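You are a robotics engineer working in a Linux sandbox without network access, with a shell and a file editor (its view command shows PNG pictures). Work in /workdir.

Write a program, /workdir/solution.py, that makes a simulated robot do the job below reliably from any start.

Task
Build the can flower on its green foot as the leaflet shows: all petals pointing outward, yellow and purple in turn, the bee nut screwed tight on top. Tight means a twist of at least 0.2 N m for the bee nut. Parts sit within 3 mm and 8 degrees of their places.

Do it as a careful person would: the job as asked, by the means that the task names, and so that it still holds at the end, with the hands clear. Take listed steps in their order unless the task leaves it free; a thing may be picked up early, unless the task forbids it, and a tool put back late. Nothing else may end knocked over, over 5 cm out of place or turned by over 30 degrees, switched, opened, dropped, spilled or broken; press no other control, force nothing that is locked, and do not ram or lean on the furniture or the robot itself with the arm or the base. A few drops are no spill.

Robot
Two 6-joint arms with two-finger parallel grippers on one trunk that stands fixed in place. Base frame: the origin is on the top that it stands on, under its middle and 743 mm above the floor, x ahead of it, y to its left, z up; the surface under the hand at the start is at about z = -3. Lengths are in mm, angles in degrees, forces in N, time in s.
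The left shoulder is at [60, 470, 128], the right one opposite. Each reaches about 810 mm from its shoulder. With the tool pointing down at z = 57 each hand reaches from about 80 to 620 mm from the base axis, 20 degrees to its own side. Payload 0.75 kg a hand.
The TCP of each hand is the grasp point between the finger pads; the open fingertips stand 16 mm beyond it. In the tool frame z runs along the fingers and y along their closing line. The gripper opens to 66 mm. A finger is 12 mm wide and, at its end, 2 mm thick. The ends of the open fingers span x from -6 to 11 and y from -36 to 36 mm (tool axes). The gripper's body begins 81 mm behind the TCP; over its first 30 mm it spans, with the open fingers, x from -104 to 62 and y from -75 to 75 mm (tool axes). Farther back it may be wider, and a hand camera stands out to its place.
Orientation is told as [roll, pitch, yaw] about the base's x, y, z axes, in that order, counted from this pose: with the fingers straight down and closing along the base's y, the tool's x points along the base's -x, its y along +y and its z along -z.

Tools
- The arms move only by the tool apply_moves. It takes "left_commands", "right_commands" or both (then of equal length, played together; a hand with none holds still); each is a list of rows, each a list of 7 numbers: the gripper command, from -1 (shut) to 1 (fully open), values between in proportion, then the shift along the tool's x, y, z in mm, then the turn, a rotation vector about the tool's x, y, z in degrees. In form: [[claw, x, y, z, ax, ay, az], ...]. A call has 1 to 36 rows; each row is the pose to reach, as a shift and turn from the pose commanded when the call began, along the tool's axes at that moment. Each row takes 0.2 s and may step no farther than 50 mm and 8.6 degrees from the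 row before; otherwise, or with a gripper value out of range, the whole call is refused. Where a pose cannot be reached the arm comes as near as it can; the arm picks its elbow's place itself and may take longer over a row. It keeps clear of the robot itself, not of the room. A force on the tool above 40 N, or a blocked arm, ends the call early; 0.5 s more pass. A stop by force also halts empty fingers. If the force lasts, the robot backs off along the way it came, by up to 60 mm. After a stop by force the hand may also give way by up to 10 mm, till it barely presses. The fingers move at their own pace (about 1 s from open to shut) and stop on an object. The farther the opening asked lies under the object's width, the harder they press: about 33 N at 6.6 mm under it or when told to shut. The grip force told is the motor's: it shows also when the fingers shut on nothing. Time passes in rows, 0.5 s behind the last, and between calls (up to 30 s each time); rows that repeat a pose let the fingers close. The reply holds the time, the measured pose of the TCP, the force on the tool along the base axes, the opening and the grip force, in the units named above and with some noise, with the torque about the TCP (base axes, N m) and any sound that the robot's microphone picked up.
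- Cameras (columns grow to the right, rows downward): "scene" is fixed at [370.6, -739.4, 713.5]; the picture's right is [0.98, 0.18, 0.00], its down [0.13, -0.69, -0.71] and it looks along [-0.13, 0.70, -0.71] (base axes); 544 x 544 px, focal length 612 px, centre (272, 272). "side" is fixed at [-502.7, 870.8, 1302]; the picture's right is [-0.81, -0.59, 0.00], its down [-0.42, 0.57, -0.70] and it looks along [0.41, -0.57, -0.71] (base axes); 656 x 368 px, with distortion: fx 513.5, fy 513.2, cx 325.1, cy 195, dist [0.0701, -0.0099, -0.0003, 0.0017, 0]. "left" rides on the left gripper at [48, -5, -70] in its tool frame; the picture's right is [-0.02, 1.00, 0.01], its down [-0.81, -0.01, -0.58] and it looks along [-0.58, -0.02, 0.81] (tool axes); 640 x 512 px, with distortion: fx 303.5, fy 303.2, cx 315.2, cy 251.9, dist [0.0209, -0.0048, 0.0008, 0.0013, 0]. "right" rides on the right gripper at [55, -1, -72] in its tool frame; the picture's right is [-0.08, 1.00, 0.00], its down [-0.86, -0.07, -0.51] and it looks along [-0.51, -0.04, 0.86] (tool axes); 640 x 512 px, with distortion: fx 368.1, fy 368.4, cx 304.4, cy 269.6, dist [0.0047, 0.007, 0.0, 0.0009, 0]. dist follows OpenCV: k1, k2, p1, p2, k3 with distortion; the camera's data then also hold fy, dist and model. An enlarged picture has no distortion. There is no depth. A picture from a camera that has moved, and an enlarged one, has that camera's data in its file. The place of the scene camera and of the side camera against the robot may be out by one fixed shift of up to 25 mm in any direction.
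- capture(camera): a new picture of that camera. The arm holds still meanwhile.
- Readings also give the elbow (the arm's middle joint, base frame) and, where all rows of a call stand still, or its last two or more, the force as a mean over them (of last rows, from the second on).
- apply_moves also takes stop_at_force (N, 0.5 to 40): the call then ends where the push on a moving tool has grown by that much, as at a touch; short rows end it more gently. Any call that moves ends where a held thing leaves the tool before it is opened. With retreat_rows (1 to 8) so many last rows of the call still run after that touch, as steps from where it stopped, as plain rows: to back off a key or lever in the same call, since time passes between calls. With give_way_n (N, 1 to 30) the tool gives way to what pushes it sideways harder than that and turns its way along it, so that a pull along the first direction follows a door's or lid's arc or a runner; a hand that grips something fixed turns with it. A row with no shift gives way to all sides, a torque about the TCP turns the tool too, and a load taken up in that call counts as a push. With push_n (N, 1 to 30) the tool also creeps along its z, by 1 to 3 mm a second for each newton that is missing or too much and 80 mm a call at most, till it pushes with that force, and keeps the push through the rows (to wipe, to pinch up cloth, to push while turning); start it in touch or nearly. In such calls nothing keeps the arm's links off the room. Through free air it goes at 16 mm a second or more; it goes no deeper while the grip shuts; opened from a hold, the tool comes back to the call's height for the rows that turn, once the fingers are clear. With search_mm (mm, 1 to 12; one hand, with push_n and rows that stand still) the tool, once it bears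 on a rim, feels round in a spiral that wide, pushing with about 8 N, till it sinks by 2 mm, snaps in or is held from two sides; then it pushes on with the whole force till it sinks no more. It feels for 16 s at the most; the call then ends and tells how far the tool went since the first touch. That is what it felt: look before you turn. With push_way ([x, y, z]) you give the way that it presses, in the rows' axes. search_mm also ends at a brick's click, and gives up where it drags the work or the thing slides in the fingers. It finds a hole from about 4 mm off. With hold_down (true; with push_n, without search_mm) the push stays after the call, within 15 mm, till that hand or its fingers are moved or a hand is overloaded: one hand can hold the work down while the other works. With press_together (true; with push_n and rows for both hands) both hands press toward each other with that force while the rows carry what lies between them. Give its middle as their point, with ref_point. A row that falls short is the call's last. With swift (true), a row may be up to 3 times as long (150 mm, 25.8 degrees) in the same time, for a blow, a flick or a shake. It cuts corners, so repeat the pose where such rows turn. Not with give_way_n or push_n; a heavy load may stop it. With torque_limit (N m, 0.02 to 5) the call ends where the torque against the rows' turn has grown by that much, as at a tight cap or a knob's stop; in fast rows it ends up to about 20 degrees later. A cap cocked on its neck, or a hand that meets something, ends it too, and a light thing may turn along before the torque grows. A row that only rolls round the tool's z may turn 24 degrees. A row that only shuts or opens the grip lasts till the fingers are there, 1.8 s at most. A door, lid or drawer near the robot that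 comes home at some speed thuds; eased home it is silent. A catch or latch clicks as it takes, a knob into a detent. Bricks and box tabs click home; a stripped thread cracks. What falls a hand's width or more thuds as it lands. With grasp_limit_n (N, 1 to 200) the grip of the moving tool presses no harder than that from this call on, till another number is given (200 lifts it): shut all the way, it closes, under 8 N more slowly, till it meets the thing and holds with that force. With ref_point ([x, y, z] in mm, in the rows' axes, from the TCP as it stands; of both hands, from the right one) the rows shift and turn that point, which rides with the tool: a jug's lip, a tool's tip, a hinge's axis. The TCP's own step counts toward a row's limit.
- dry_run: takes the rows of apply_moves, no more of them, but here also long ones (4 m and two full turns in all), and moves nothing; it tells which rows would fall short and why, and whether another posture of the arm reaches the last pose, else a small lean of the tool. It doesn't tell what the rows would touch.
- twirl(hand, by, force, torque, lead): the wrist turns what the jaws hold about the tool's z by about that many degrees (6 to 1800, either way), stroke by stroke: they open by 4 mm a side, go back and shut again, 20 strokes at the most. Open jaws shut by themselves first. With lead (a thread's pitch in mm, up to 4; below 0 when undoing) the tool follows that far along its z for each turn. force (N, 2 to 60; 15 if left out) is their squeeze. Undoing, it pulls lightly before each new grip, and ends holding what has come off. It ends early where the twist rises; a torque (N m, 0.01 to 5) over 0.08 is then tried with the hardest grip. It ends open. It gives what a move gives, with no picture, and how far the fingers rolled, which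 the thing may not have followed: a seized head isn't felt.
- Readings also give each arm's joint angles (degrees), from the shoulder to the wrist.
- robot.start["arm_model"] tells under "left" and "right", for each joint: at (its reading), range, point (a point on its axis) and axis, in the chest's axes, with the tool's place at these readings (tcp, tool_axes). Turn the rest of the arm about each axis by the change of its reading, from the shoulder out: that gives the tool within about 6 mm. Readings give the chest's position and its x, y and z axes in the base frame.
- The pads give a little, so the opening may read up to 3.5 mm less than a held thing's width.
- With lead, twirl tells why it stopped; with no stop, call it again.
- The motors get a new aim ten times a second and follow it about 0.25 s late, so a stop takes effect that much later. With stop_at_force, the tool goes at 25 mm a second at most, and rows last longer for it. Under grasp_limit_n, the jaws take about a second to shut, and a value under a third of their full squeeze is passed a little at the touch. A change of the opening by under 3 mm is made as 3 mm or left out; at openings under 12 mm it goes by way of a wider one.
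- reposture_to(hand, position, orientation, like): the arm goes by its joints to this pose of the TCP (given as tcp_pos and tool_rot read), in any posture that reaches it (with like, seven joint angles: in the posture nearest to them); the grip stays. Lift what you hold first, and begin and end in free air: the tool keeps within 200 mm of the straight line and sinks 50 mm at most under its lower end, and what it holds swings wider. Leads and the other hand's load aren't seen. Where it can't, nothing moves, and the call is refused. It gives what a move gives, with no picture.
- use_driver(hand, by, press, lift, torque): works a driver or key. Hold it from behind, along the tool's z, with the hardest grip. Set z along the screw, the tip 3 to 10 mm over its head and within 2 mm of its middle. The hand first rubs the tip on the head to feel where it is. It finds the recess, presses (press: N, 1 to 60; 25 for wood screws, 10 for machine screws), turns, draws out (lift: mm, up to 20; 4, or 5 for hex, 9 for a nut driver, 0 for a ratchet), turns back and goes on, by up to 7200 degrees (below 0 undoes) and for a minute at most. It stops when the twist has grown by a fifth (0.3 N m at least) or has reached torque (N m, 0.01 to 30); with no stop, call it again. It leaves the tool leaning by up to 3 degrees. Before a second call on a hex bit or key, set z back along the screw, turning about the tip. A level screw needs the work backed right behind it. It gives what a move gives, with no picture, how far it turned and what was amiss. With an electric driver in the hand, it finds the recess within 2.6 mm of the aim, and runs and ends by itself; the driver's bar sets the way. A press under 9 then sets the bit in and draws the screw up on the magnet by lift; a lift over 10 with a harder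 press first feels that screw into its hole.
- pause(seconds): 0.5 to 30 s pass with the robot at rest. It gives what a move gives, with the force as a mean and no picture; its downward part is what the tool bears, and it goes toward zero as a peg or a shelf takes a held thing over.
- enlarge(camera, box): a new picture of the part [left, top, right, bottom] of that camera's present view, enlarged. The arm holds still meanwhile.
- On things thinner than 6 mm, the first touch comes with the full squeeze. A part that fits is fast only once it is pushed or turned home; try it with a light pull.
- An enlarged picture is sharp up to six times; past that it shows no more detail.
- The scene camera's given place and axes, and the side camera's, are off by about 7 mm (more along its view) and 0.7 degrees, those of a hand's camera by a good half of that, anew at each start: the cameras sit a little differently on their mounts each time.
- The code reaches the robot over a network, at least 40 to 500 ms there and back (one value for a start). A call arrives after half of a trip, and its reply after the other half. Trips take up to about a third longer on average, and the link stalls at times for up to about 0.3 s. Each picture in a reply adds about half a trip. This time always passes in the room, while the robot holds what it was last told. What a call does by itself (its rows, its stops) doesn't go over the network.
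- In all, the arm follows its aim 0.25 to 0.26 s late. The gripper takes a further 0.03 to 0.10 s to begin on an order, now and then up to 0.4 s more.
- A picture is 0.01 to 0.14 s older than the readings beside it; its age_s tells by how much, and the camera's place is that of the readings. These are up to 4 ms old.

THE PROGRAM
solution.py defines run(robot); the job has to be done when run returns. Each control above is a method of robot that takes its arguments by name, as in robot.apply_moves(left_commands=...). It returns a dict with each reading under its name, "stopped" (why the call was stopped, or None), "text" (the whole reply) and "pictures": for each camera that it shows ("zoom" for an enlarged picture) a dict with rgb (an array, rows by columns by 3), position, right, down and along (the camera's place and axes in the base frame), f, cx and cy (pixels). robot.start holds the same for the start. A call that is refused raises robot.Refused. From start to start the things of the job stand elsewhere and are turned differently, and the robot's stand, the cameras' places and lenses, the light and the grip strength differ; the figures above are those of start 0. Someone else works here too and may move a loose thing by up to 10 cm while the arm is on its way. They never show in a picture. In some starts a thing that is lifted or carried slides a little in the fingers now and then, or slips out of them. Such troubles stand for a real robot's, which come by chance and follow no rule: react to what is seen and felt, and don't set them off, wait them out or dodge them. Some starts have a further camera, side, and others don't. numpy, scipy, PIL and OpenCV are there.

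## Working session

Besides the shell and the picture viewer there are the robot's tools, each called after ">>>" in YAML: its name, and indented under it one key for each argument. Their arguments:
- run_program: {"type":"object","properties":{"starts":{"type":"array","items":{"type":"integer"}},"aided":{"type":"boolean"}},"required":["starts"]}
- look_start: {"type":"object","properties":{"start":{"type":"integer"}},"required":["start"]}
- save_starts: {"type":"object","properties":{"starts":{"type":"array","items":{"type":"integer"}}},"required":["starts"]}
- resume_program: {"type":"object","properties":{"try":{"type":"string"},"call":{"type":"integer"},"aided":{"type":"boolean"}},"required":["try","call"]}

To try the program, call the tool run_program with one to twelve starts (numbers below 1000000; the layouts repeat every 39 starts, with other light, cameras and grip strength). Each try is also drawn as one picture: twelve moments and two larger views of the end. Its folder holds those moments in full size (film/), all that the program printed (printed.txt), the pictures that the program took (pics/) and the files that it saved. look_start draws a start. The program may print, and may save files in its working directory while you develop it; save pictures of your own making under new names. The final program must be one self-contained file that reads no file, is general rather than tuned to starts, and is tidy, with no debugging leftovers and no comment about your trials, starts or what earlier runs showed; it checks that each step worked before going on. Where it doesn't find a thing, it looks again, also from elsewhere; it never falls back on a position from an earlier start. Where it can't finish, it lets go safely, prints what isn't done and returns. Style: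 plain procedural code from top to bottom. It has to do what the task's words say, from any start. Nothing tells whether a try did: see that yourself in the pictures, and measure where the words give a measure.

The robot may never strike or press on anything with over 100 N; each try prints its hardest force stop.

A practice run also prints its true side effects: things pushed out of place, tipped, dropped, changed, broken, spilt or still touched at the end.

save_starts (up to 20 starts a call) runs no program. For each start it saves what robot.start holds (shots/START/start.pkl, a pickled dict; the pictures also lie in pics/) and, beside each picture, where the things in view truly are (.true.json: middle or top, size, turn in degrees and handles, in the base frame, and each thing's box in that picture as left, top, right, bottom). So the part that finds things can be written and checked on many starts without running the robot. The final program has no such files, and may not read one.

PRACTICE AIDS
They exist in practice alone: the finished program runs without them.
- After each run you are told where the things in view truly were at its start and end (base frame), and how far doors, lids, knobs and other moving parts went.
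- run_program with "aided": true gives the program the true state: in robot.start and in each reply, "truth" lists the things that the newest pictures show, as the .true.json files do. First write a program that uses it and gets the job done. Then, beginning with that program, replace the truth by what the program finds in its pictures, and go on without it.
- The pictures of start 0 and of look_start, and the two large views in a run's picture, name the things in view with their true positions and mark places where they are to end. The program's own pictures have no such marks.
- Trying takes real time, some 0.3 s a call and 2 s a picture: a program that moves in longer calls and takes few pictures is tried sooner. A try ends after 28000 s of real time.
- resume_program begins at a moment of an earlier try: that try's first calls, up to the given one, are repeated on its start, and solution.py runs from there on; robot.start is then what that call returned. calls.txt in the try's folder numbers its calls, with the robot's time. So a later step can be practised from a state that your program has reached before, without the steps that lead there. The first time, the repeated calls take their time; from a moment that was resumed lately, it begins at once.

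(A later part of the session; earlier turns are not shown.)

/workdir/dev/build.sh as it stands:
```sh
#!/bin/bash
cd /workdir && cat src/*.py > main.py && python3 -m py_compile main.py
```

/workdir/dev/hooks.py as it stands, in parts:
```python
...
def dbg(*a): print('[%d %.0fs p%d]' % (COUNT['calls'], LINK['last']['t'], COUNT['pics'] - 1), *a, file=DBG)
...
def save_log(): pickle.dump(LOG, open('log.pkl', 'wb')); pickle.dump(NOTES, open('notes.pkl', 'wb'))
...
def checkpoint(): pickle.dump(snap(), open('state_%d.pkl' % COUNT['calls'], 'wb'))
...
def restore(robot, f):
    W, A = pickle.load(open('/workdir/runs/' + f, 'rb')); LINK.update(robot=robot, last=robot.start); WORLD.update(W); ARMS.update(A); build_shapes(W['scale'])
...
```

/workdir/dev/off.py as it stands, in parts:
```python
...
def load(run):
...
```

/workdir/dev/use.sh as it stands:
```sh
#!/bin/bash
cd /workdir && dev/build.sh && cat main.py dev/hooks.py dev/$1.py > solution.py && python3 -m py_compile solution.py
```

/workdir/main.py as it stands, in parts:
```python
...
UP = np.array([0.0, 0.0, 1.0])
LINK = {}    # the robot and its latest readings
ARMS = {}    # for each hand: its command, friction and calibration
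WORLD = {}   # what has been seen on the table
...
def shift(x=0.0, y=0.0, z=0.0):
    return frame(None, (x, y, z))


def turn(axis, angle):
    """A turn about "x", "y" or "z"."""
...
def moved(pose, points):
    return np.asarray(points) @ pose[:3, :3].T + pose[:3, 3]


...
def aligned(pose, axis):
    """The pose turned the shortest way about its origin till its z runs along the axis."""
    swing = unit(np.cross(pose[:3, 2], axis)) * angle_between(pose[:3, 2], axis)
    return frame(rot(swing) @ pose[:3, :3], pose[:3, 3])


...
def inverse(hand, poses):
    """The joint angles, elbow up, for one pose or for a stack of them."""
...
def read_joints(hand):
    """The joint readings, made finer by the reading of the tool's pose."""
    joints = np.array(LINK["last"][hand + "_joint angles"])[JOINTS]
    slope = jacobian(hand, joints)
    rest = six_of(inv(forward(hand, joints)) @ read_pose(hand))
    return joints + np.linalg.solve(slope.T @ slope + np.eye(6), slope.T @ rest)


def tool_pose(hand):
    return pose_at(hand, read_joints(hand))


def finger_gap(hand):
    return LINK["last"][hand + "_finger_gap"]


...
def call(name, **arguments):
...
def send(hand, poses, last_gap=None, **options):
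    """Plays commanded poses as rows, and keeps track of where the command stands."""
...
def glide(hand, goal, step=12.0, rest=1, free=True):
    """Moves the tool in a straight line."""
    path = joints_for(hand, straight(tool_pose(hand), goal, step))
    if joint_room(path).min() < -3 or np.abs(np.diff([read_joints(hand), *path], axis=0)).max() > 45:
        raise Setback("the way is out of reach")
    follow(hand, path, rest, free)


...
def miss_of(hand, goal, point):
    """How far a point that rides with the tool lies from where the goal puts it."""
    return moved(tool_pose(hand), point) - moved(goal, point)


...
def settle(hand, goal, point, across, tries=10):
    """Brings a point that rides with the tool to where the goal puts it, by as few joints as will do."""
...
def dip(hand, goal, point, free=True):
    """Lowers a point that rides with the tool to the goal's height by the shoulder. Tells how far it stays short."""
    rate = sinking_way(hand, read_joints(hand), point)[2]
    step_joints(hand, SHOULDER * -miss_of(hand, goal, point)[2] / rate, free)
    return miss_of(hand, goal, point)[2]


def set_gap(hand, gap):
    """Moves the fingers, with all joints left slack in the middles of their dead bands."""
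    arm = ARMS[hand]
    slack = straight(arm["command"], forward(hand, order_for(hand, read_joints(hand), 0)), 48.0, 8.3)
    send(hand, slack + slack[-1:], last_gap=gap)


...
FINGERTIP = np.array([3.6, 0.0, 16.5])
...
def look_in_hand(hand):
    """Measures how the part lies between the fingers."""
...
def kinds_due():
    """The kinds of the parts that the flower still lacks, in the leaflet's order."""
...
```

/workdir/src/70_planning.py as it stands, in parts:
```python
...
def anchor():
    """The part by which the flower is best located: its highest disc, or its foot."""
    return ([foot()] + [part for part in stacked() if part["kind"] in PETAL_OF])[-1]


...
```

View /workdir/view/a.png

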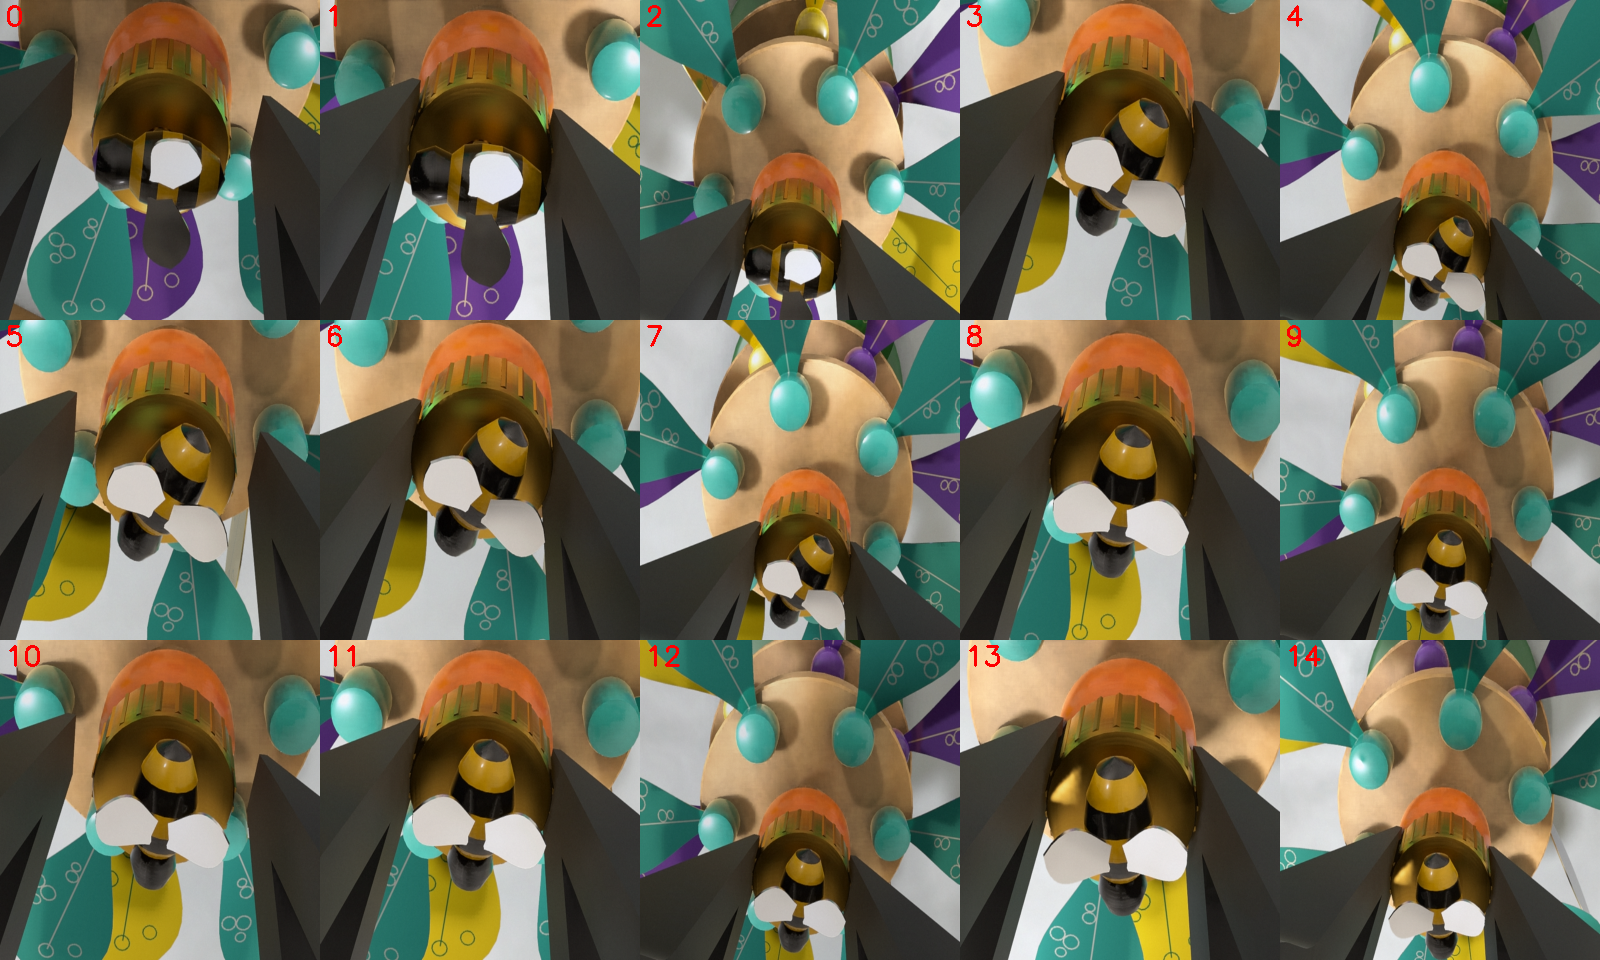

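```bash
cd /workdir && cat dev/hooks.py && python3 - <<'E'
import pickle,glob,collections,numpy as np
for f in sorted(glob.glob('runs/*/log.pkl')):
    try: L=pickle.load(open(f,'rb'))
    except Exception as e: continue
    m=collections.defaultdict(list)
    for e in L:
        r=[x for x in (e if isinstance(e,(list,tuple)) else [e]) if isinstance(x,dict) and 'left_gripper_force' in x]
        for x in r:
            for h in ('left','right'): m[h].append(x[h+'_gripper_force'])
    print(f,{h:max(v) for h,v in m.items()})
E
cat runs/022_start22/printed.txt | head -30; cat runs/022_start22/dbg.txt | tail -20 | cut -c1-600
```

```text
# ======== development hooks
import pickle, time, os, sys
np.set_printoptions(precision=2, suppress=True, linewidth=200)
LOG = []; COUNT = dict(calls=0, pics=0); T0 = time.time(); DBG = open('dbg.txt', 'w', buffering=1)
def dbg(*a): print('[%d %.0fs p%d]' % (COUNT['calls'], LINK['last']['t'], COUNT['pics'] - 1), *a, file=DBG)
_call = call
def _strip(r):
    d = {a: b for a, b in r.items() if a != 'pictures'}
    if r.get('pictures'): d['pictures'] = {c: {a: b for a, b in p.items() if a != 'rgb'} for c, p in r['pictures'].items()}
    return d
def call(name, **k):
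    if not LOG: LOG.append(('start', None, _strip(LINK['robot'].start), {}))
    COUNT['calls'] += 1; r = _call(name, **k); d = _strip(r)
    if r.get('pictures'):
        COUNT['pics'] += 1; d['npic'] = COUNT['pics']; d['q'] = {h: read_joints(h) for h in HANDS}
    if 'truth' in r: LINK['truth'] = r['truth']
    if r.get('stopped'): dbg('STOPPED', name, r['stopped'])
    for line in r.get('text', '').split('\n'):
        if 'sound' in line or 'heard' in line: dbg('SOUND', line)
    LOG.append((name, k, d, {h: ARMS[h]['command'] for h in HANDS}))
    return r
def note(*a): NOTES.append((COUNT['pics'] - 1, pickle.dumps(a)))
NOTES = []
def save_log(): pickle.dump(LOG, open('log.pkl', 'wb')); pickle.dump(NOTES, open('notes.pkl', 'wb'))
def snap(light=False):
    W = dict(WORLD)
    if light: W.update(fixed=None, parts=[dict(p, sightings=[{'hand': s['hand']} for s in p['sightings']]) for p in W['parts']], sightings=[{k: s[k] for k in ('hand', 'joints')} for s in W['sightings']], clutter=None)
    return W, ARMS
def checkpoint(): pickle.dump(snap(), open('state_%d.pkl' % COUNT['calls'], 'wb'))
_parts_in = parts_in
def parts_in(picture, outline, thorough=False):
    t = time.process_time(); r = _parts_in(picture, outline, thorough); note('parts_in', outline, thorough, r, snap(True))
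    if WORLD['surveyed'] and r: dbg('    parts_in', outline.mean(0).round(), round(spread(outline)), [(s['kind'], s['colour'], '%.2f' % s['score']) for s in r], round(time.process_time() - t, 1))
    return r
def desc(m):
    if not m: return 'NONE'
    g=m['grasp']; return '%.1f %s az %.0f lean %.0f steps %d'%(m['cost'],m['hand'][0],wrap(bearing(g[:3,1])-90),np.degrees(np.arctan2(g[2,0],-g[2,2])),m['steps'])
def _wrap(name, after):
    f = globals()[name]
    def g(*a, **k):
        ctx = after(*a, **k); next(ctx)
        try: r = f(*a, **k)
        except Setback as e:
            try: ctx.send(e)
            except StopIteration: pass
            raise
        try: ctx.send(r)
        except StopIteration: pass
        return r
    globals()[name] = g
FITS = []
def _bf(*a, **k):
    r = yield
    FITS.append(r)
_wrap('best_fit', _bf)
def _fits(): return [('%.2f/%.2f' % (s['score'], s['shown']) if s else None) for s in FITS]
def _idx(part): return [p is part for p in WORLD['parts']].index(True)
def _la(hand, part, *a, **k):
    FITS.clear(); b = part['pose']; before = pickle.dumps(snap(True)); r = yield
    dbg('  look_at', part['kind'], r, _fits(), (part['pose'] - b)[:3, 3].round(1), six_of(inv(b) @ part['pose'])[3:].round(1)); note('look_at', hand, _idx(part), list(FITS), pickle.loads(before))
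_wrap('look_at', _la)
def _lh(hand, *a, **k):
    FITS.clear(); part = ARMS[hand]['load']; b = inv(part['grasp']); before = pickle.dumps(snap(True)); r = yield
    n = inv(part['grasp']); dbg('  in_hand', r, _fits(), 'gap', finger_gap(hand), (n - b)[:3, 3].round(1), rot_vector(n[:3, :3] @ b[:3, :3].T).round(1)); note('in_hand', hand, _idx(part), list(FITS), pickle.loads(before))
_wrap('look_in_hand', _lh)
def _co(part, move):
    if part['state'] == 'loose': checkpoint(); save_log()
    dbg('MOVE', part['kind'], part['colour'], part['state'], part['pose'][:3, 3].round(), 'tilt %.0f' % angle_between(part['pose'][:3, 2], UP), desc(move), move['place'].get('slot', '')); r = yield
    pass
_wrap('carry_out', _co)
def _di(hand, goal, point, free=True):
    m = miss_of(hand, goal, point); r = yield
    dbg('    dip', '' if free else 'push', round(m[2], 1), miss_of(hand, goal, point).round(1))
_wrap('dip', _di)
def _se(hand, goal, point, across, *a, **k):
    c = COUNT['calls']; m = miss_of(hand, goal, point); r = yield
    dbg('    settle', r or across, COUNT['calls'] - c, m.round(1), miss_of(hand, goal, point).round(1) if COUNT['calls'] > c else '')
_wrap('settle', _se)
def _gl(hand, goal, step=12.0, rest=1, free=True, **k):
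    r = yield
    if not free and rest: dbg('    push', miss_of(hand, goal, FINGERTIP).round(1), LINK['last'][hand + '_ft_force'])
_wrap('glide', _gl)
def restore(robot, f):
    W, A = pickle.load(open('/workdir/runs/' + f, 'rb')); LINK.update(robot=robot, last=robot.start); WORLD.update(W); ARMS.update(A); build_shapes(W['scale'])
def _ts():
    r = yield
    if isinstance(r, Setback): dbg('STEP-SETBACK', r)
_wrap('take_step', _ts)
for _n in ('search', 'set_aside', 'note_slip', 'find_flower'):
    def _w(*a, _n=_n, **k):
        c = COUNT['calls']; r = yield
        if COUNT['calls'] > c: dbg(_n.upper(), a[0], r, 'calls', COUNT['calls'] - c)
    _wrap(_n, _w)
_search0 = search
def search(kind):
    if COUNT['pics'] > 520: raise RuntimeError('too many pictures')
    return _search0(kind)
runs/007_start1/log.pkl {'left': 0.2, 'right': 0.2}
runs/009_start1/log.pkl {'left': 0.2, 'right': 0.2}
runs/010_start1/log.pkl {'left': 0.2, 'right': 0.2}
runs/011_start1/log.pkl {'left': 0.2, 'right': 0.2}
runs/012_start1/log.pkl {'left': 0.2, 'right': 0.3}
runs/013_start1/log.pkl {'left': 29.6, 'right': 0.2}
runs/014_start0/log.pkl {'left': 0.2, 'right': 0.2}
runs/014_start15/log.pkl {'left': 0.1, 'right': 0.2}
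runs/014_start22/log.pkl {'left': 0.2, 'right': 0.2}
runs/014_start29/log.pkl {'left': 0.3, 'right': 0.2}
runs/014_start38/log.pkl {'left': 0.2, 'right': 0.2}
runs/014_start9/log.pkl {'left': 0.3, 'right': 0.2}
runs/015_start0/log.pkl {'left': 0.1, 'right': 0.1}
runs/015_start15/log.pkl {'left': 0.1, 'right': 0.2}
runs/015_start22/log.pkl {'left': 0.2, 'right': 0.2}
runs/015_start29/log.pkl {'left': 0.2, 'right': 0.1}
runs/015_start38/log.pkl {'left': 0.2, 'right': 0.2}
runs/015_start9/log.pkl {'left': 0.1, 'right': 0.2}
runs/016_start0/log.pkl {'left': 33.5, 'right': 33.5}
runs/016_start1/log.pkl {'left': 29.9, 'right': 0.2}
runs/016_start9/log.pkl {'left': 22.6, 'right': 22.8}
runs/017_start0/log.pkl {'left': 33.8, 'right': 33.8}
runs/017_start1/log.pkl {'left': 29.7, 'right': 29.2}
runs/017_start22/log.pkl {'left': 20.9, 'right': 20.8}
runs/017_start29/log.pkl {'left': 33.7, 'right': 34.2}
runs/022_start22/log.pkl {'left': 20.4, 'right': 0.2}
runs/023_start22/log.pkl {'left': 20.8, 'right': 0.2}
runs/024_start22/log.pkl {'left': 0.2, 'right': 0.1}
runs/025_start22/log.pkl {'left': 0.2, 'right': 0.2}
runs/026_start22/log.pkl {'left': 0.3, 'right': 0.2}
runs/027_start22/log.pkl {}
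runs/028_start22/log.pkl {'left': 20.5, 'right': 0.2}
runs/029_start22/log.pkl {'left': 20.6, 'right': 0.2}
runs/030_start22/log.pkl {'left': 20.4, 'right': 0.3}
['bee'] {'calls': 40, 'pics': 11} 1726 3
left_ft_force: [1.3, 0.1, 0.7]
left_ft_torque: [0.13, 0.34, 0.02]
left_finger_gap: 24.1
left_gripper_force: 13.7
left_joint angles: [53.3, 25.3, 0.0, 67.3, 1.7, 87.4, -175.3]
left_elbow: [169.1, 324.2, 374.1]
right_tcp_pos: [292.9, -505.5, 299.0]
right_tool_rot: [0.4, -10.4, -8.0]
right_ft_force: [6.7, -1.1, 3.7]
right_ft_torque: [0.07, -0.25, 0.01]
right_finger_gap: 43.5
right_gripper_force: 0.0
right_joint angles: [-9.1, -28.5, 0.0, 104.0, 0.5, 94.2, -1.1]
right_elbow: [-30.0, -456.0, 419.9]
chest position: [0.0, 0.2, 127.9]
chest axes: [[1.0, 0.0, 0.0], [0.0, 1.0, 0.0], [0.0, 0.0, 1.0]]
fingers rolled: 3.0
strokes: 3
stopped: the arm has no room for the strokes
[39 1200s p9] [-5.9   5.95 -2.31] [  53.32   25.33   67.25    1.72   87.4  -175.28]
```

```bash
cd /workdir && cat src/20_shapes.py src/30_space.py
```

```text
# ---------------------------------------------------------------- the parts' shapes
# A piece is a convex solid with sampled edges. An edge sample holds its point, its direction, the normals of
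# the faces on its two sides, and its sharpness: 1 for a ridge, -1 for a hollow, 0 if it shows only in outline.

STACK = ["bead", "leaves", "bead", "large disc", "spacer", "small disc", "dome", "bee"]
PETAL_OF = {"large disc": "large petal", "small disc": "small petal"}
KIT = {("foot", "green"): 1, ("bead", "green"): 2, ("leaves", "green"): 1, ("large disc", "wood"): 1,
       ("large petal", "purple"): 3, ("large petal", "yellow"): 3, ("spacer", "white"): 1,
       ("small disc", "wood"): 1, ("small petal", "teal"): 6, ("dome", "orange"): 1, ("bee", "brass"): 1}
LARGE_BLADE = [2.2, 3.4, 5.5, 7.7, 10.1, 12.5, 14.75, 16.7, 18.05, 18.7, 18.2, 16.6, 13.4, 8.5, 0]
SMALL_BLADE = [2.2, 3.1, 4.6, 6.3, 8.15, 10.0, 11.7, 13.2, 14.3, 14.7, 14.35, 13.0, 10.55, 6.7, 0]
LEAF_BLADE = [3.0, 4.75, 6.5, 8.15, 9.55, 10.7, 11.5, 11.9, 11.9, 11.45, 10.5, 9.0, 6.95, 4.3, 0]


def circle(radius, height, count, start=0.0):
    angles = np.radians(start) + np.arange(count) * 2 * np.pi / count
    return np.c_[radius * np.cos(angles), radius * np.sin(angles), np.full(count, float(height))]


def between(a, b, spacing):
    count = max(1, int(round(norm(np.subtract(b, a)) / spacing)))
    return np.add(a, np.outer((np.arange(count) + 0.5) / count, np.subtract(b, a)))


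def edge_samples(points, ways, first, second, sharp):
    columns = [np.broadcast_to(column, points.shape) for column in (points, ways, first, second)]
    return np.c_[np.hstack(columns), np.full(len(points), float(sharp))]


def turned_piece(profile, sharp=(), painted=True):
    """A round piece, from (radius, height) pairs that run up its outside and then inward."""
    profile = np.array(profile, float)
    normals = unit(np.diff(profile, axis=0)[:, ::-1] * [1, -1])
    edges, skin = [], []
    for i in range(1, len(profile) - 1):
        count = int(np.clip(5 * profile[i, 0], 20, 110))
        hollow = np.linalg.det(normals[i - 1:i + 1]) < -0.5
        edges.append(edge_samples(circle(*profile[i], count), circle(1, 0, count, 90), circle(*normals[i - 1], count),
                                  circle(*normals[i], count), -1 if hollow else i in sharp))
    for low, high, normal in zip(profile, profile[1:], normals):
        for radius, height in between(low, high, 3.0):
            count = int(2 * radius) + 3
            skin.append(np.c_[circle(radius, height, count), circle(*normal, count)])
        if high[1] - low[1] > 1.4:
            for spot in between(low, high, max(1.1, norm(high - low) / 45)):
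                edges.append(edge_samples(circle(*spot, 48), circle(*unit(high - low), 48), circle(*normal, 48, -3.75),
                                          circle(*normal, 48, 3.75), False))
    corners = np.vstack([circle(radius, height, 14) for radius, height in profile])
    return dict(edges=np.vstack(edges), skin=np.vstack(skin), corners=corners, painted=painted)


def blade_piece(pose, length, widths):
    side = np.c_[np.linspace(0, length, len(widths)), widths, np.zeros(len(widths))]
    rim = moved(pose, np.vstack([side, side[-2::-1] * [1, -1, 1]]))
    edges = [edge_samples(between(a, b, 1.6), unit(b - a), pose[:3, 2], -pose[:3, 2], True)
             for a, b in zip(rim, rim[1:])]
    face = np.vstack([np.linspace(spot, spot * [1, -1, 1], int(spot[1] / 1.6) + 1) for spot in side])
    skin = np.c_[moved(pose, face), np.tile(pose[:3, 2], (len(face), 1))]
    return dict(edges=np.vstack(edges), skin=skin, corners=np.vstack([rim, rim - 0.3 * pose[:3, 2]]), painted=True)


def tab_piece():
    quarters = np.array([[1, 1, 1], [-1, 1, 1], [-1, -1, 1], [1, -1, 1]])
    top, knee, tip = quarters * [4, 1.5, 0], quarters * [4, 1.5, -7.7], quarters * [2.8, 0.3, -9.7]
    walls, slopes = circle(1, 0, 4, 90), circle(0.86, -0.51, 4, 90)
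    edges, skin = [], []
    for i in range(4):
        j = (i + 1) % 4
        for a, b, first, second in ((top[j], knee[j], walls[i], walls[j]), (knee[j], tip[j], slopes[i], slopes[j]),
                                    (knee[i], knee[j], walls[i], slopes[i]), (tip[i], tip[j], slopes[i], -UP)):
            edges.append(edge_samples(between(a, b, 1.1), unit(b - a), first, second, False))
        skin.append(np.c_[np.vstack([between(top[i], knee[i], 3), tip[i]]), np.tile(walls[i], (4, 1))])
    return dict(edges=np.vstack(edges), skin=np.vstack(skin), corners=np.vstack([top, knee, tip]), painted=False)


def plate_piece(radius):
    piece = turned_piece([(4.5, 0), (radius - 0.6, 0), (radius, 0.55), (radius, 9.4), (radius - 0.6, 10), (10, 10)])
    for angle in range(0, 360, 60):
        slot = moved(turn("z", angle) @ shift(radius - 8, 0, 10),
                     [[-4.23, -1.73, 0], [4.23, -1.73, 0], [4.23, 1.73, 0], [-4.23, 1.73, 0]])
        sides = [edge_samples(between(a, b, 1.2), unit(b - a), UP, UP, True) for a, b in zip(slot, slot[[1, 2, 3, 0]])]
        piece["edges"] = np.vstack([piece["edges"], *sides])
    return piece


def bead_piece(radius, height, foot, crown):
    """A bored piece. Foot and crown give the rounding of an end: its ring's radius and depth, and its height."""
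    profile = [(3.45, 2), (3.45, 1.05), (4.5, 0), (foot[0], foot[1]), (radius, foot[2]), (radius, height - crown[2]),
               (crown[0], height - crown[1]), (4.5, height), (3.45, height - 1.05), (3.45, height - 2)]
    return turned_piece(profile, sharp=(1, 2, 3, 6, 7, 8))


def design():
    """The pieces of each kind of part at full size."""
    knob = turned_piece([(0, 0), (5.55, 0), (5.88, 0.4), (5.88, 9.5), (5.55, 10), (0, 10)], sharp=(4,))
    root = shift(4, 0, 1.5) @ turn("y", -14)
    leaf = shift(6.8, 0, 1.65) @ turn("y", -10.1)
    hub = turned_piece([(10.5, 10), (10, 10), (10, 21), (9, 22), (4.45, 22), (3.45, 20.95), (3.45, 20)], (3, 4, 5))
    figure = turned_piece([(0, 12.5), (10, 14), (11.5, 18), (11.5, 26), (0, 27)], painted=False)
    return {
        "foot": [turned_piece([(49, 0), (49.75, 0.55), (49.75, 10.8), (49.15, 11.9), (11, 18.4), (0, 18.4)]),
                 turned_piece([(3.5, 18.4), (2.92, 18.4), (2.92, 151), (1.9, 152.6), (0, 152.6)], painted=False)],
        "bead": [bead_piece(9, 22, (8.1, 0.9, 3), (8.1, 0.9, 3))],
        "spacer": [bead_piece(10, 14, (9.4, 0.6, 2), (9.4, 0.6, 2))],
        "dome": [bead_piece(14, 12, (13.2, 0, 0.8), (12, 0.95, 3.4))],
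        "leaves": [dict(bead_piece(7.95, 12, (7.6, 0.3, 0.9), (7.6, 0.3, 0.9)), painted=False),
                   blade_piece(leaf, 54, LEAF_BLADE), blade_piece(turn("z", 180) @ leaf, 54, LEAF_BLADE)],
        "large disc": [plate_piece(42), hub],
        "small disc": [plate_piece(36), hub],
        "large petal": [knob, tab_piece(), blade_piece(root, 60, LARGE_BLADE)],
        "small petal": [knob, tab_piece(), blade_piece(root, 42, SMALL_BLADE)],
        "bee": [turned_piece([(3, 0), (12.5, 0), (13, 1), (13, 11), (12.55, 12), (0, 12)], sharp=(4,)),
                dict(figure, edges=np.zeros((0, 13)))]}


def planes_of(corners):
    return np.unique(ConvexHull(corners).equations.round(4), axis=0)


def build_shapes(scale):
    WORLD["scale"] = scale
    for kind, pieces in design().items():
        corners = [piece["corners"] * scale for piece in pieces]
        hull = np.vstack(corners)
        shape = dict(corners=corners, planes=[planes_of(points) for points in corners], height=hull[:, 2].max(),
                     middle=(hull.min(0) + hull.max(0)) / 2, hull=hull[ConvexHull(hull).vertices])
        shape["radius"] = norm(hull - shape["middle"], axis=1).max()
        for name in ("edges", "skin"):
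            shape[name] = np.vstack([piece[name] for piece in pieces])
            shape[name][:, :3] *= scale
            shape[name + " piece"] = np.repeat(range(len(pieces)), [len(piece[name]) for piece in pieces])
        shape["painted"] = np.array([piece["painted"] for piece in pieces])[shape["skin piece"]]
        shape["period"] = 360 if "petal" in kind else 60 if "disc" in kind else 180 if kind == "leaves" else 0
        shape["rests"] = {name: shift(z=-moved(pose, hull)[:, 2].min()) @ pose for name, pose in leanings(kind).items()}
        SHAPES[kind] = shape


def leanings(kind):
    """The ways in which a part can lie on the table."""
    upright, over = np.eye(4), turn("x", 180)
    if "petal" in kind:
        nod, rise, flop = (22.6, 17.8, 5.1) if kind == "large petal" else (26.2, 16.7, 1.9)
        return {"upright": turn("y", nod), "on its tab": upright, "over": turn("y", -flop) @ over,
                "left side": turn("y", -rise) @ turn("x", -90), "right side": turn("y", -rise) @ turn("x", 90)}
    if "disc" in kind:
        return {"upright": upright, "over": turn("x", 160 if kind == "large disc" else 156)}
    lying = {"bead": ["side"], "spacer": ["side"], "dome": ["side", "over"], "bee": ["side"], "leaves": ["over"]}
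    return {"upright": upright, **{name: over if name == "over" else turn("x", 90) for name in lying.get(kind, [])}}


# ---------------------------------------------------------------- free space

FINGERTIP = np.array([3.6, 0.0, 16.5])
PARKED = np.array([-8.0, -28.0, 104.0, 0.0, 95.0, 0.0])


def finger_section(back):
    """Half the width, the inner face's setback and the thickness of a finger, this far behind its tip."""
    return min(5.1 + 0.35 * back, 29), 0.07 * back, min(2 + 0.42 * back, 24)


def hand_balls(hand, gap):
    """Balls (x, y, z, radius) that fill the hand, in its tool frame."""
    balls = []
    for back, side in itertools.product((1.2, 4, 7.5, 12.5, 19.5, 28.5, 40, 56, 76), (-1, 1)):
        half, setback, thickness = finger_section(back)
        for x in np.linspace(-1, 1, 3) * (half - thickness / 2):
            balls.append([FINGERTIP[0] + x, side * (gap / 2 + setback + thickness / 2), FINGERTIP[2] - back,
                          thickness / 2 + 0.03 * back])
    balls += [[x, y, -93, 21] for x in (-16, 12) for y in np.linspace(-62, 62, 6)]
    balls += [[*ARMS[hand]["mount"][:3, 3] - [0, 0, 9], 19], [35, 0, -102, 22], [-90, 0, -117, 44], [-52, 0, -120, 30]]
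    return np.array(balls + [[-8, 0, z, 42] for z in (-128, -165, -200)])


def load_balls(kind, grasp):
    """Balls on a part that is held with this grasp, in the tool frame."""
    skin = SHAPES[kind]["skin"][:, :3]
    _, sparse = np.unique(np.round(skin / 9), axis=0, return_index=True)
    return np.c_[moved(inv(grasp), skin[sparse]), np.full(len(sparse), 5.0)]


def arm_balls(hand, poses, gap, extra=None):
    """The middles (pose, ball, 3) and the radii of the balls that fill the hand and the forearm."""
    balls = hand_balls(hand, gap) if extra is None else np.vstack([hand_balls(hand, gap), extra])
    middles = np.einsum("kij,nj->kni", poses[:, :3, :3], balls[:, :3]) + poses[:, None, :3, 3]
    joints = inverse(hand, poses) * ARMS[hand]["signs"]
    elbow = Rotation.from_euler("ZY", joints[:, :2], degrees=True).apply(UPPER_ARM) + ARMS[hand]["shoulder"]
    wrist = poses[:, :3, 3] - HAND_LENGTH * poses[:, :3, 2]
    forearm = wrist[:, None] + np.linspace(0.2, 1, 5)[:, None] * (elbow - wrist)[:, None]
    return np.hstack([middles, forearm]), np.r_[balls[:, 3], np.full(5, 42.0)]


def robot_cloud():
    """Points on the robot's post and on the bases of its arms."""
    rings = [circle(55 if z < 95 else 28, z, 32) for z in range(5, 600, 12)]
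    for hand in HANDS:
        under = ARMS[hand]["shoulder"] * [1, 1, 0]
        rings += [circle(80 if z < 90 else 62, z, 44) + under for z in range(5, 175, 12)]
    return np.vstack(rings)


def part_cloud(part):
    return moved(part["pose"], SHAPES[part["kind"]]["skin"][:, :3])


def parts_that_are(*states, kind=None):
    return [part for part in WORLD["parts"] if part["state"] in states and kind in (None, part["kind"])]


def obstacles(left_out=None, added=()):
    """A search tree of points on all that stands on the table, with a part left out or more points added."""
    clouds = [part_cloud(part) for part in parts_that_are("loose", "built") if part is not left_out]
    return cKDTree(np.vstack([WORLD["fixed"], *clouds, *added]), balanced_tree=False)


def ball_room(middles, radii, tree, far):
    """How far each ball is from the table and the obstacles, counted no farther than far."""
    room = np.minimum(middles[..., 2] - WORLD["table"] - radii, far)
    for group in (radii < 8, (radii >= 8) & (radii < 25), radii >= 25):
        distances = tree.query(middles[:, group], distance_upper_bound=radii[group].max() + far)[0]
        room[:, group] = np.minimum(room[:, group], distances - radii[group])
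    return room


def clearances(hand, poses, tree):
    """For each tool pose, the least distance from the arm and its load to the table and the obstacles."""
    load = ARMS[hand]["load"]
    extra = load_balls(load["kind"], load["grasp"]) if load else None
    return ball_room(*arm_balls(hand, np.asarray(poses), coming_gap(hand), extra), tree, 24.0).min(1)


def ease(hand, poses, gap, tree):
    """For each tool pose, the room that the arm has, as a share of what it needs for close work."""
    middles, radii = arm_balls(hand, np.asarray(poses), gap)
    return (ball_room(middles, radii, tree, 12.0) / np.minimum(1.2 + 0.35 * radii, 6)).min(1)


def route_room(hand, stops, tree):
    """How much more room a route has than it needs; it needs less near its ends."""
    path = [stops[0]]
    for a, b in zip(stops, stops[1:]):
        path += list(np.linspace(a, b, 2 + int(np.abs((b - a) * [1, 1, 1, 0.5, 0.5, 0.3]).max() / 1.8))[1:])
    poses = np.array([pose_at(hand, joints) for joints in path])
    room = clearances(hand, poses, tree)
    needs = [min(room[end], 8) - 3 + 0.15 * norm(poses[:, :3, 3] - poses[end, :3, 3], axis=1) for end in (0, -1)]
    return (room - np.minimum(np.minimum(*needs), 18)).min()


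def raised(joints, rise, fold=0):
    return np.clip(joints + [0, -rise - fold, fold, 0, 0, 0], LOWEST, HIGHEST) if rise or fold else joints


def travel(hand, goal, rest=2):
    """Swings the arm to these joint readings, over or round what is in the way."""
    if goal is not PARKED and np.abs(read_joints(other(hand)) - PARKED)[:3].max() > 8:
        travel(other(hand), PARKED, rest=0)
    start, tree = read_joints(hand), obstacles()
    routes = [[start, goal]] + [[start, raised((start + goal) / 2, rise), goal] for rise in (4, 9, 15)]
    backed = [[joints_for(hand, pose_at(hand, end) @ shift(z=-back)) for end in (start, goal)] for back in (35, 80)]
    routes += [[start, first, raised((first + last) / 2, rise), last, goal] for first, last in backed for rise in (0, 9)
               if joint_room(np.array([first, last])).min() > 0 and np.abs([first - start, last - goal]).max() < 40]
    rises = sorted(itertools.product((0, 6, 13, 22), (0, 6, 13, 22), (0, 25)), key=sum)[1:]
    routes += [[start, raised(start, up, fold), raised(goal, down, fold), goal] for up, down, fold in rises]
    routes += [[start, raised(start, up), raised(start, 24, 25), raised(goal, 24, 25), raised(goal, down), goal]
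               for up, down in itertools.product((8, 20), repeat=2)]
    route = next((route for route in routes if route_room(hand, route, tree) >= 0), None)
    if route is None:
        route = max(routes, key=lambda route: route_room(hand, route, tree))
        if route_room(hand, route, tree) < -8:
            raise Setback("there is no free way")
    path = [joints for a, b in zip(route, route[1:]) if a is not b for joints in swing_path(hand, a, b)]
    follow(hand, path, rest, swift=True)
```

```bash
cd /workdir
cat > dev/e13.py <<'E'
def run(robot):
    try:
        restore(robot,'029_start22/state_65.pkl'); hand='left'; bee=ARMS[hand]['load']; disc=anchor(); s=WORLD['scale']
        def st(tag): dbg(tag,(moved(tool_pose(hand),FINGERTIP)-nut[:3,3]).round(1),'q',read_joints(hand)[5].round(1),'roll',(inverse(hand,ARMS[hand]['command'])-read_joints(hand)).round(1)[5],LINK['last'][hand+'_ft_torque'][2],LINK['last'][hand+'_ft_force'][2],finger_gap(hand))
        def pic(): call('enlarge',camera=hand,box=[130,60,510,400])
        set_gap(hand,34); look_in_hand(hand); nut=aligned(tool_pose(hand)@inv(bee['grasp']),UP)
        base=aligned(tool_pose(hand),-UP); base[:3,3]=0; 
        def tool(a,z): return shift(*nut[:3,3]+UP*z)@turn('z',a)@base@shift(*-FINGERTIP)
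        gaps={}
        for a in (0,-30,-60,-90,-120,-150):
            glide(hand,tool(a,14.5*s)); settle(hand,tool(a,14.5*s),FINGERTIP,1.0); 
            if abs(miss_of(hand,tool(a,14.5*s),FINGERTIP)[2])>1.2: dip(hand,tool(a,14.5*s),FINGERTIP)
            ARMS[hand]['gap']=0; send(hand,[ARMS[hand]['command']]*2,grasp_limit_n=8); st(a); pic(); gaps[a]=finger_gap(hand); set_gap(hand,34)
        checkpoint()
    finally: save_log(); print(kinds_due(),COUNT,round(time.time()-T0),round(time.process_time()))
E
dev/use.sh e13; cat src/70_planning.py
```

```text
# ---------------------------------------------------------------- choosing grasps, and places to take a new grasp

# For each kind: the width at which it is gripped, and the height of the fingertips on it.
GRIPS = {"bead": (18, 14), "leaves": (15.9, 4.5), "large disc": (20, 14.5), "spacer": (20, 5.5), "dome": (28, 3.6),
         "small disc": (20, 14.5), "bee": (26, 4.5), "large petal": (11.8, 3.5), "small petal": (11.8, 3.5)}
# Leans of the tool from a part's axis, each with how far the fingertips' lower corner stays short of that axis.
LEANS = ((0, 5.1), (8, 4.6), (16, 3.8), (25, 3.0), (35, 2.2), (45, 1.5), (42, 3.3), (54, 1.9), (65, 0.4), (78, -1.7))
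PLAY = 8.0
REGRASP_COST = 7.0


def grip_width(kind):
    return GRIPS[kind][0] * WORLD["scale"]


def grasp_of(azimuth, lean, short):
    """The tool's pose in a part's frame, with the fingertips' lower corners beside its origin."""
    side = -1 if lean < 0 else 1
    corner = FINGERTIP - [side * finger_section(0)[0], 0, 0]
    return turn("z", azimuth) @ shift(side * short) @ turn("y", 180 + lean) @ shift(*-corner)


def knob_height(kind, grasp):
    """How low the fingertips can take a petal's knob and still be clear of its blade and of the disc."""
    rim = [[x * half, side * (gap / 2 + setback), -back] for back in (0, 3, 7, 12, 20) for side in (-1, 1)
           for half, setback, thickness in [finger_section(back)] for x in np.linspace(-1, 1, 7)
           for gap in (grip_width(kind), grip_width(kind) + PLAY + 2 * thickness)]
    x, y, z = moved(grasp, FINGERTIP + rim).T
    return max(3.3, (1.4 + 0.25 * x - z)[(x > 0) & (np.abs(y) < 1.5 + 0.5 * x)].max(initial=0))


def grasps_for(kind):
    """The grasps of a kind of part, and how awkward each is."""
    grasps, scale = [], WORLD["scale"]
    for azimuth, (lean, short) in itertools.product(range(0, 360, 15), [*LEANS, *np.multiply(LEANS[1:], [-1, 1])]):
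        grasp, cost = grasp_of(azimuth, lean, 1.5 if kind == "bee" else short), (lean / 32) ** 2
        if "petal" in kind:
            height = knob_height(kind, grasp)
            contact = height + max(short, 0) * np.tan(np.radians(abs(lean)))
            if contact < 8.2 * scale:
                grasps.append((shift(z=height) @ grasp, cost + 0.35 * (contact - 3.3) ** 2))
            if azimuth % 180 == 90 and abs(lean) < 60:
                grasps.append((turn("x", 180) @ shift(z=1.6) @ grasp_of(azimuth, lean, min(short, 90 / max(abs(lean), 1) - 1)), 2.0))
        elif abs(lean) < 60 and (kind != "leaves" or abs(wrap(azimuth, 180)) <= 30):
            grasps.append((shift(z=GRIPS[kind][1] * scale) @ grasp, cost))
            if kind in ("dome", "leaves") and abs(lean) > 30:
                grasps.append((shift(z=7) @ turn("x", 180) @ grasp, 2.0))
    return np.array([grasp for grasp, _ in grasps]), np.array([cost for _, cost in grasps])


def tool_ways(place, grasps):
    """The tool poses that are passed on the way to and from a place, for each grasp."""
    tools = place["pose"] @ grasps
    ways = [shift(z=rise) @ tools for rise in place["rises"]]
    return ways + [ways[0] @ shift(z=-25)]


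def reach_costs(place, grasps):
    """For each hand and grasp, how hard it is to reach a place; endless where it cannot be done."""
    costs = np.full((len(HANDS), len(grasps)), np.inf)
    steep = np.flatnonzero((place["pose"] @ grasps)[:, 2, 2] < -0.15)
    for row, hand in zip(costs, HANDS if len(steep) else ()):
        joints = np.array([joints_for(hand, tools) for tools in tool_ways(place, grasps[steep])])
        room = np.where(np.ptp(joints, axis=0).max(1) < 70, joint_room(joints).min(0), 0)
        row[steep] = np.where(room > 3, place["cost"] + np.maximum(16 - room, 0) / 8, np.inf)
    return costs


def add_crowding(costs, place, grasps, gap, tree):
    """Raises the costs of the grasps at a place by how close to things they bring the arm."""
    for row, hand in zip(costs, HANDS):
        room = np.where(np.isfinite(row), 2.0, 0.0)
        for tools in tool_ways(place, grasps):
            if (room > 0.6).any():
                room[room > 0.6] = np.minimum(room[room > 0.6], ease(hand, tools[room > 0.6], gap, tree))
        row += np.where(room > 0.6, 4 * np.maximum(1.6 - room, 0) ** 2, np.inf)


def free_spots(part, tree):
    """Some roomy spots on the table, apart from each other and not far from the part and the foot."""
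    cells = GRID[::4, ::4].reshape(-1, 2)
    cells = cells[(cells[:, 0] > 90) & (cells[:, 0] < 480) & (np.abs(cells[:, 1]) < 600)]
    room = cKDTree(tree.data[:, :2], balanced_tree=False).query(cells)[0] - SHAPES[part["kind"]]["radius"]
    detour = norm(cells - part["pose"][:2, 3], axis=1) + norm(cells - foot()["pose"][:2, 3], axis=1)
    spots = []
    for i in np.argsort(detour / 25 - np.minimum(room, 35)):
        if room[i] > 8 and len(spots) < 7 and all(norm(cells[i] - spot) > 100 for spot in spots):
            spots.append(cells[i])
    return spots


def table_places(part, tree):
    """The poses in which a part may be put down for a new grasp."""
    shape = SHAPES[part["kind"]]
    rests = [rest for name, rest in shape["rests"].items()
             if name != "on its tab" and rest[2, 2] > part["pose"][2, 2] - 0.6]
    places = []
    for spot, rest, yaw in itertools.product(free_spots(part, tree), rests, range(0, 360, 30)):
        pose = turn("z", yaw) @ rest
        pose = shift(*spot - moved(pose, shape["middle"])[:2], WORLD["table"]) @ pose
        places.append(dict(pose=pose, rises=(0.0, 20.0), cost=0.0))
        if part["pose"][2, 2] < -0.5 and abs(rest[2, 2]) < 0.5:
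            places.append(dict(pose=pose, rises=(6.5, 20.0), cost=1.0))
    return places


def cheapest_chain(start, goals, stops, own):
    """The cheapest way from the start to a goal, by way of three stops at most.

    Gives its cost, the first grasp, and the places after the start, the goals being numbered before the stops.
    """
    values, choices = [goals.min(0)], [goals.argmin(0)]
    onward = []
    for _ in range(3 if len(stops) else 0):
        leaving = stops + own + values[-1]
        arriving = stops + leaving.min(1, keepdims=True) + REGRASP_COST
        onward.append(leaving.argmin(1))
        values.append(arriving.min(0))
        choices.append(arriving.argmin(0))
    totals = start + np.array(values)
    level, first = np.unravel_index(totals.argmin(), totals.shape)
    chain, grasp = [], first
    for step in range(level, 0, -1):
        chain.append(len(goals) + choices[step][grasp])
        grasp = onward[step - 1][choices[step][grasp]]
    return totals.min(), first, chain + [choices[0][grasp]]


def start_costs(part, grasps, own, added=()):
    """For each hand and grasp, how hard it is to have the part so now. The last grasp is the present one."""
    if part["state"] == "held":
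        costs = np.full((len(HANDS), len(grasps)), np.inf)
        costs[[ARMS[hand]["load"] is part for hand in HANDS], -1] = 0
        return costs
    place = dict(pose=part["pose"], rises=(max(0.3 - lowest_point(part), 0), 16.0), cost=0.0)
    costs = reach_costs(place, grasps) + own
    add_crowding(costs, place, grasps, grip_width(part["kind"]) + PLAY, obstacles(part, added))
    return costs + failure_costs(part, place, grasps)


def failure_costs(part, place, grasps):
    """Makes tool poses dearer that are like those with which something went wrong."""
    costs, tools = np.zeros((len(HANDS), len(grasps))), place["pose"] @ grasps
    for hand, failed in part["failed"]:
        alike = np.einsum("kij,ij->k", tools[:, :3, :3], failed[:3, :3]) > 2.75
        costs[HANDS.index(hand)] += 2.5 * alike * (norm(tools[:, :3, 3] - failed[:3, 3], axis=1) < 16)
    return costs


def plan(part, goals, regrasp=True):
    """The next move toward one of the goals: its cost, hand, grasp and place; None if there is no way."""
    grasps, own = grasps_for(part["kind"])
    grasps, own = np.concatenate([grasps, [part.get("grasp", grasps[0])]]), np.r_[own, np.inf]
    tree, gap = obstacles(part), grip_width(part["kind"]) + PLAY
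    start = start_costs(part, grasps, own).ravel()
    places, costs, checked, total = [], [], set(), np.inf
    for more in (lambda: goals, lambda: table_places(part, tree))[:1 + regrasp]:
        if total > start.min() + REGRASP_COST + 1 or not places:
            places += more()
            costs += [reach_costs(place, grasps) + failure_costs(part, place, grasps) for place in places[len(costs):]]
        while goals:
            table = np.reshape(costs, (len(costs), -1))
            total, first, chain = cheapest_chain(start, table[:len(goals)], table[len(goals):], np.tile(own, 2))
            if total == np.inf or checked.issuperset(chain):
                break
            for i in set(chain) - checked:
                add_crowding(costs[i], places[i], grasps, gap, tree)
                checked.add(i)
    if total == np.inf:
        return None
    return dict(cost=total, hand=HANDS[first // len(grasps)], grasp=grasps[first % len(grasps)],
                place=places[chain[0]], steps=len(chain))


# ---------------------------------------------------------------- the flower, as it stands and as it is to be

SEAT_HEIGHT, PLATE_HEIGHT = 18.4, 10.0
SLOT_RADIUS = {"large disc": 34.0, "small disc": 28.0}
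LONGEST_SLIDE = 36.0


def foot():
    return parts_that_are("built", kind="foot")[0]


def disc_for(petal):
    return next(part for part in parts_that_are("built") if PETAL_OF.get(part["kind"]) == petal["kind"])


def stacked():
    """The parts on the rod, from the lowest up."""
    return sorted((part for part in parts_that_are("built") if part["kind"] in STACK), key=lambda part: part["level"])


def anchor():
    """The part by which the flower is best located: its highest disc, or its foot."""
    return ([foot()] + [part for part in stacked() if part["kind"] in PETAL_OF])[-1]


def rod_top():
    return moved(foot()["pose"], UP * SHAPES["foot"]["height"])


def seat_height(level):
    return SEAT_HEIGHT * WORLD["scale"] + sum(SHAPES[kind]["height"] for kind in STACK[:level])


def rod_goals(level):
    """The poses in which a part may sit on the rod: petals over the leaves, small petals between the large."""
    kind, seat = STACK[level], foot()["pose"][:3, 3] + UP * seat_height(level)
    guide, offset = {"large disc": ("leaves", 0), "small disc": ("large disc", 30)}.get(kind, ("none", 0))
    yaws = np.arange(0, 360, 15)
    for part in parts_that_are("built", kind=guide):
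        yaws = bearing(part["pose"][:3, 0]) + offset + np.arange(0, 360, 60)
    top = rod_top()[2] - seat[2]
    rises = np.linspace(np.clip(top - 90, 0, LONGEST_SLIDE) + 10 * (kind == "leaves"), top + 8, 3)
    return [dict(pose=shift(*seat) @ turn("z", yaw), rises=rises, cost=0.0, level=level) for yaw in yaws]


def slot_pose(disc, number):
    return disc["pose"] @ turn("z", 60 * number) @ shift(*WORLD["scale"] * np.r_[SLOT_RADIUS[disc["kind"]], 0, PLATE_HEIGHT])


def slot_goals(disc, colour):
    """The empty slots of a disc that may take a petal of this colour: large petals take turns."""
    petals = parts_that_are("built", kind=PETAL_OF[disc["kind"]])
    numbers = set(range(6)) - {petal["slot"] for petal in petals}
    if petals and disc["kind"] == "large disc":
        numbers = {number for number in numbers if (number - petals[0]["slot"]) % 2 == (colour != petals[0]["colour"])}
    return [dict(pose=slot_pose(disc, number), rises=(0.0, 18.0), cost=0.0, slot=number) for number in sorted(numbers)]


def flower_to_come(level):
    """Points on all that may stand out from the rod once it is filled up to this level."""
    clouds = []
    for below, kind in enumerate(STACK[:level]):
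        pose = shift(*foot()["pose"][:3, 3] + UP * seat_height(below))
        clouds += [part_cloud(dict(kind=kind, pose=pose @ turn("z", yaw))) for yaw in range(0, 180 if kind == "leaves" else 1, 20)]
        if kind in PETAL_OF:
            clouds += [part_cloud(dict(kind=PETAL_OF[kind], pose=slot_pose(dict(kind=kind, pose=pose), number / 3)))
                       for number in range(18)]
    return clouds
```

>>> resume_program:
  try: "029_start22"
  call: 991

```text
start 22: the program ran to its end; ended at 1286 s after 39 calls; force stops 0; side effects: the hand isn't clear of cf heart; picture: runs/031_start22/film.png
truly, at the start (base frame, mm): flower foot middle [348.0, 81.0, 72.0], turned 180.0 degrees; long stem bead middle [177.0, 193.0, 9.0], turned 70.0 degrees; pair of leaves middle [431.0, 27.0, 4.0], turned -102.0 degrees; long stem bead middle [222.0, 236.0, 9.0], turned -11.0 degrees; large slotted disc middle [403.0, 206.0, 9.0], turned -129.0 degrees; spacer bead middle [320.0, 349.0, 5.0], turned -154.0 degrees; small slotted disc middle [350.0, -85.0, 9.0], turned -140.0 degrees; domed bead middle [454.0, -87.0, 4.0], turned -46.0 degrees; large petal middle [249.0, 11.0, 0.0], turned 81.0 degrees; large petal middle [340.0, -288.0, 12.0], turned -52.0 degrees; large petal middle [141.0, 26.0, 0.0], turned 90.0 degrees; large petal middle [139.0, -241.0, 0.0], turned -149.0 degrees; large petal middle [228.0, -287.0, 8.0], turned -164.0 degrees; large petal middle [133.0, -118.0, 0.0], turned -153.0 degrees; small petal middle [80.0, 167.0, 9.0], turned -32.0 degrees; small petal middle [529.0, 355.0, 9.0], turned -8.0 degrees
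truly, at the end (base frame, mm): flower foot middle [349.0, 82.0, 72.0], turned 108.0 degrees; pair of leaves middle [349.0, 81.0, 43.0], turned 107.0 degrees; large slotted disc middle [349.0, 81.0, 80.0], turned 53.0 degrees; small slotted disc middle [349.0, 81.0, 115.0], turned 154.0 degrees; domed bead middle [349.0, 81.0, 131.0], turned -100.0 degrees; large petal middle [396.0, 78.0, 90.0], turned -29.0 degrees; large petal middle [326.0, 136.0, 83.0], turned 112.0 degrees; large petal middle [289.0, 89.0, 83.0], turned 173.0 degrees; large petal middle [385.0, 129.0, 83.0], turned 52.0 degrees; large petal middle [372.0, 26.0, 83.0], turned -67.0 degrees; large petal middle [312.0, 34.0, 83.0], turned -128.0 degrees; small petal middle [390.0, 61.0, 116.0], turned -26.0 degrees; small petal middle [352.0, 35.0, 116.0], turned -86.0 degrees; small petal middle [311.0, 56.0, 116.0], turned -146.0 degrees; small petal middle [308.0, 101.0, 116.0], turned 154.0 degrees; small petal middle [387.0, 106.0, 116.0], turned 34.0 degrees
['bee'] {'calls': 39, 'pics': 7} 119 1
```

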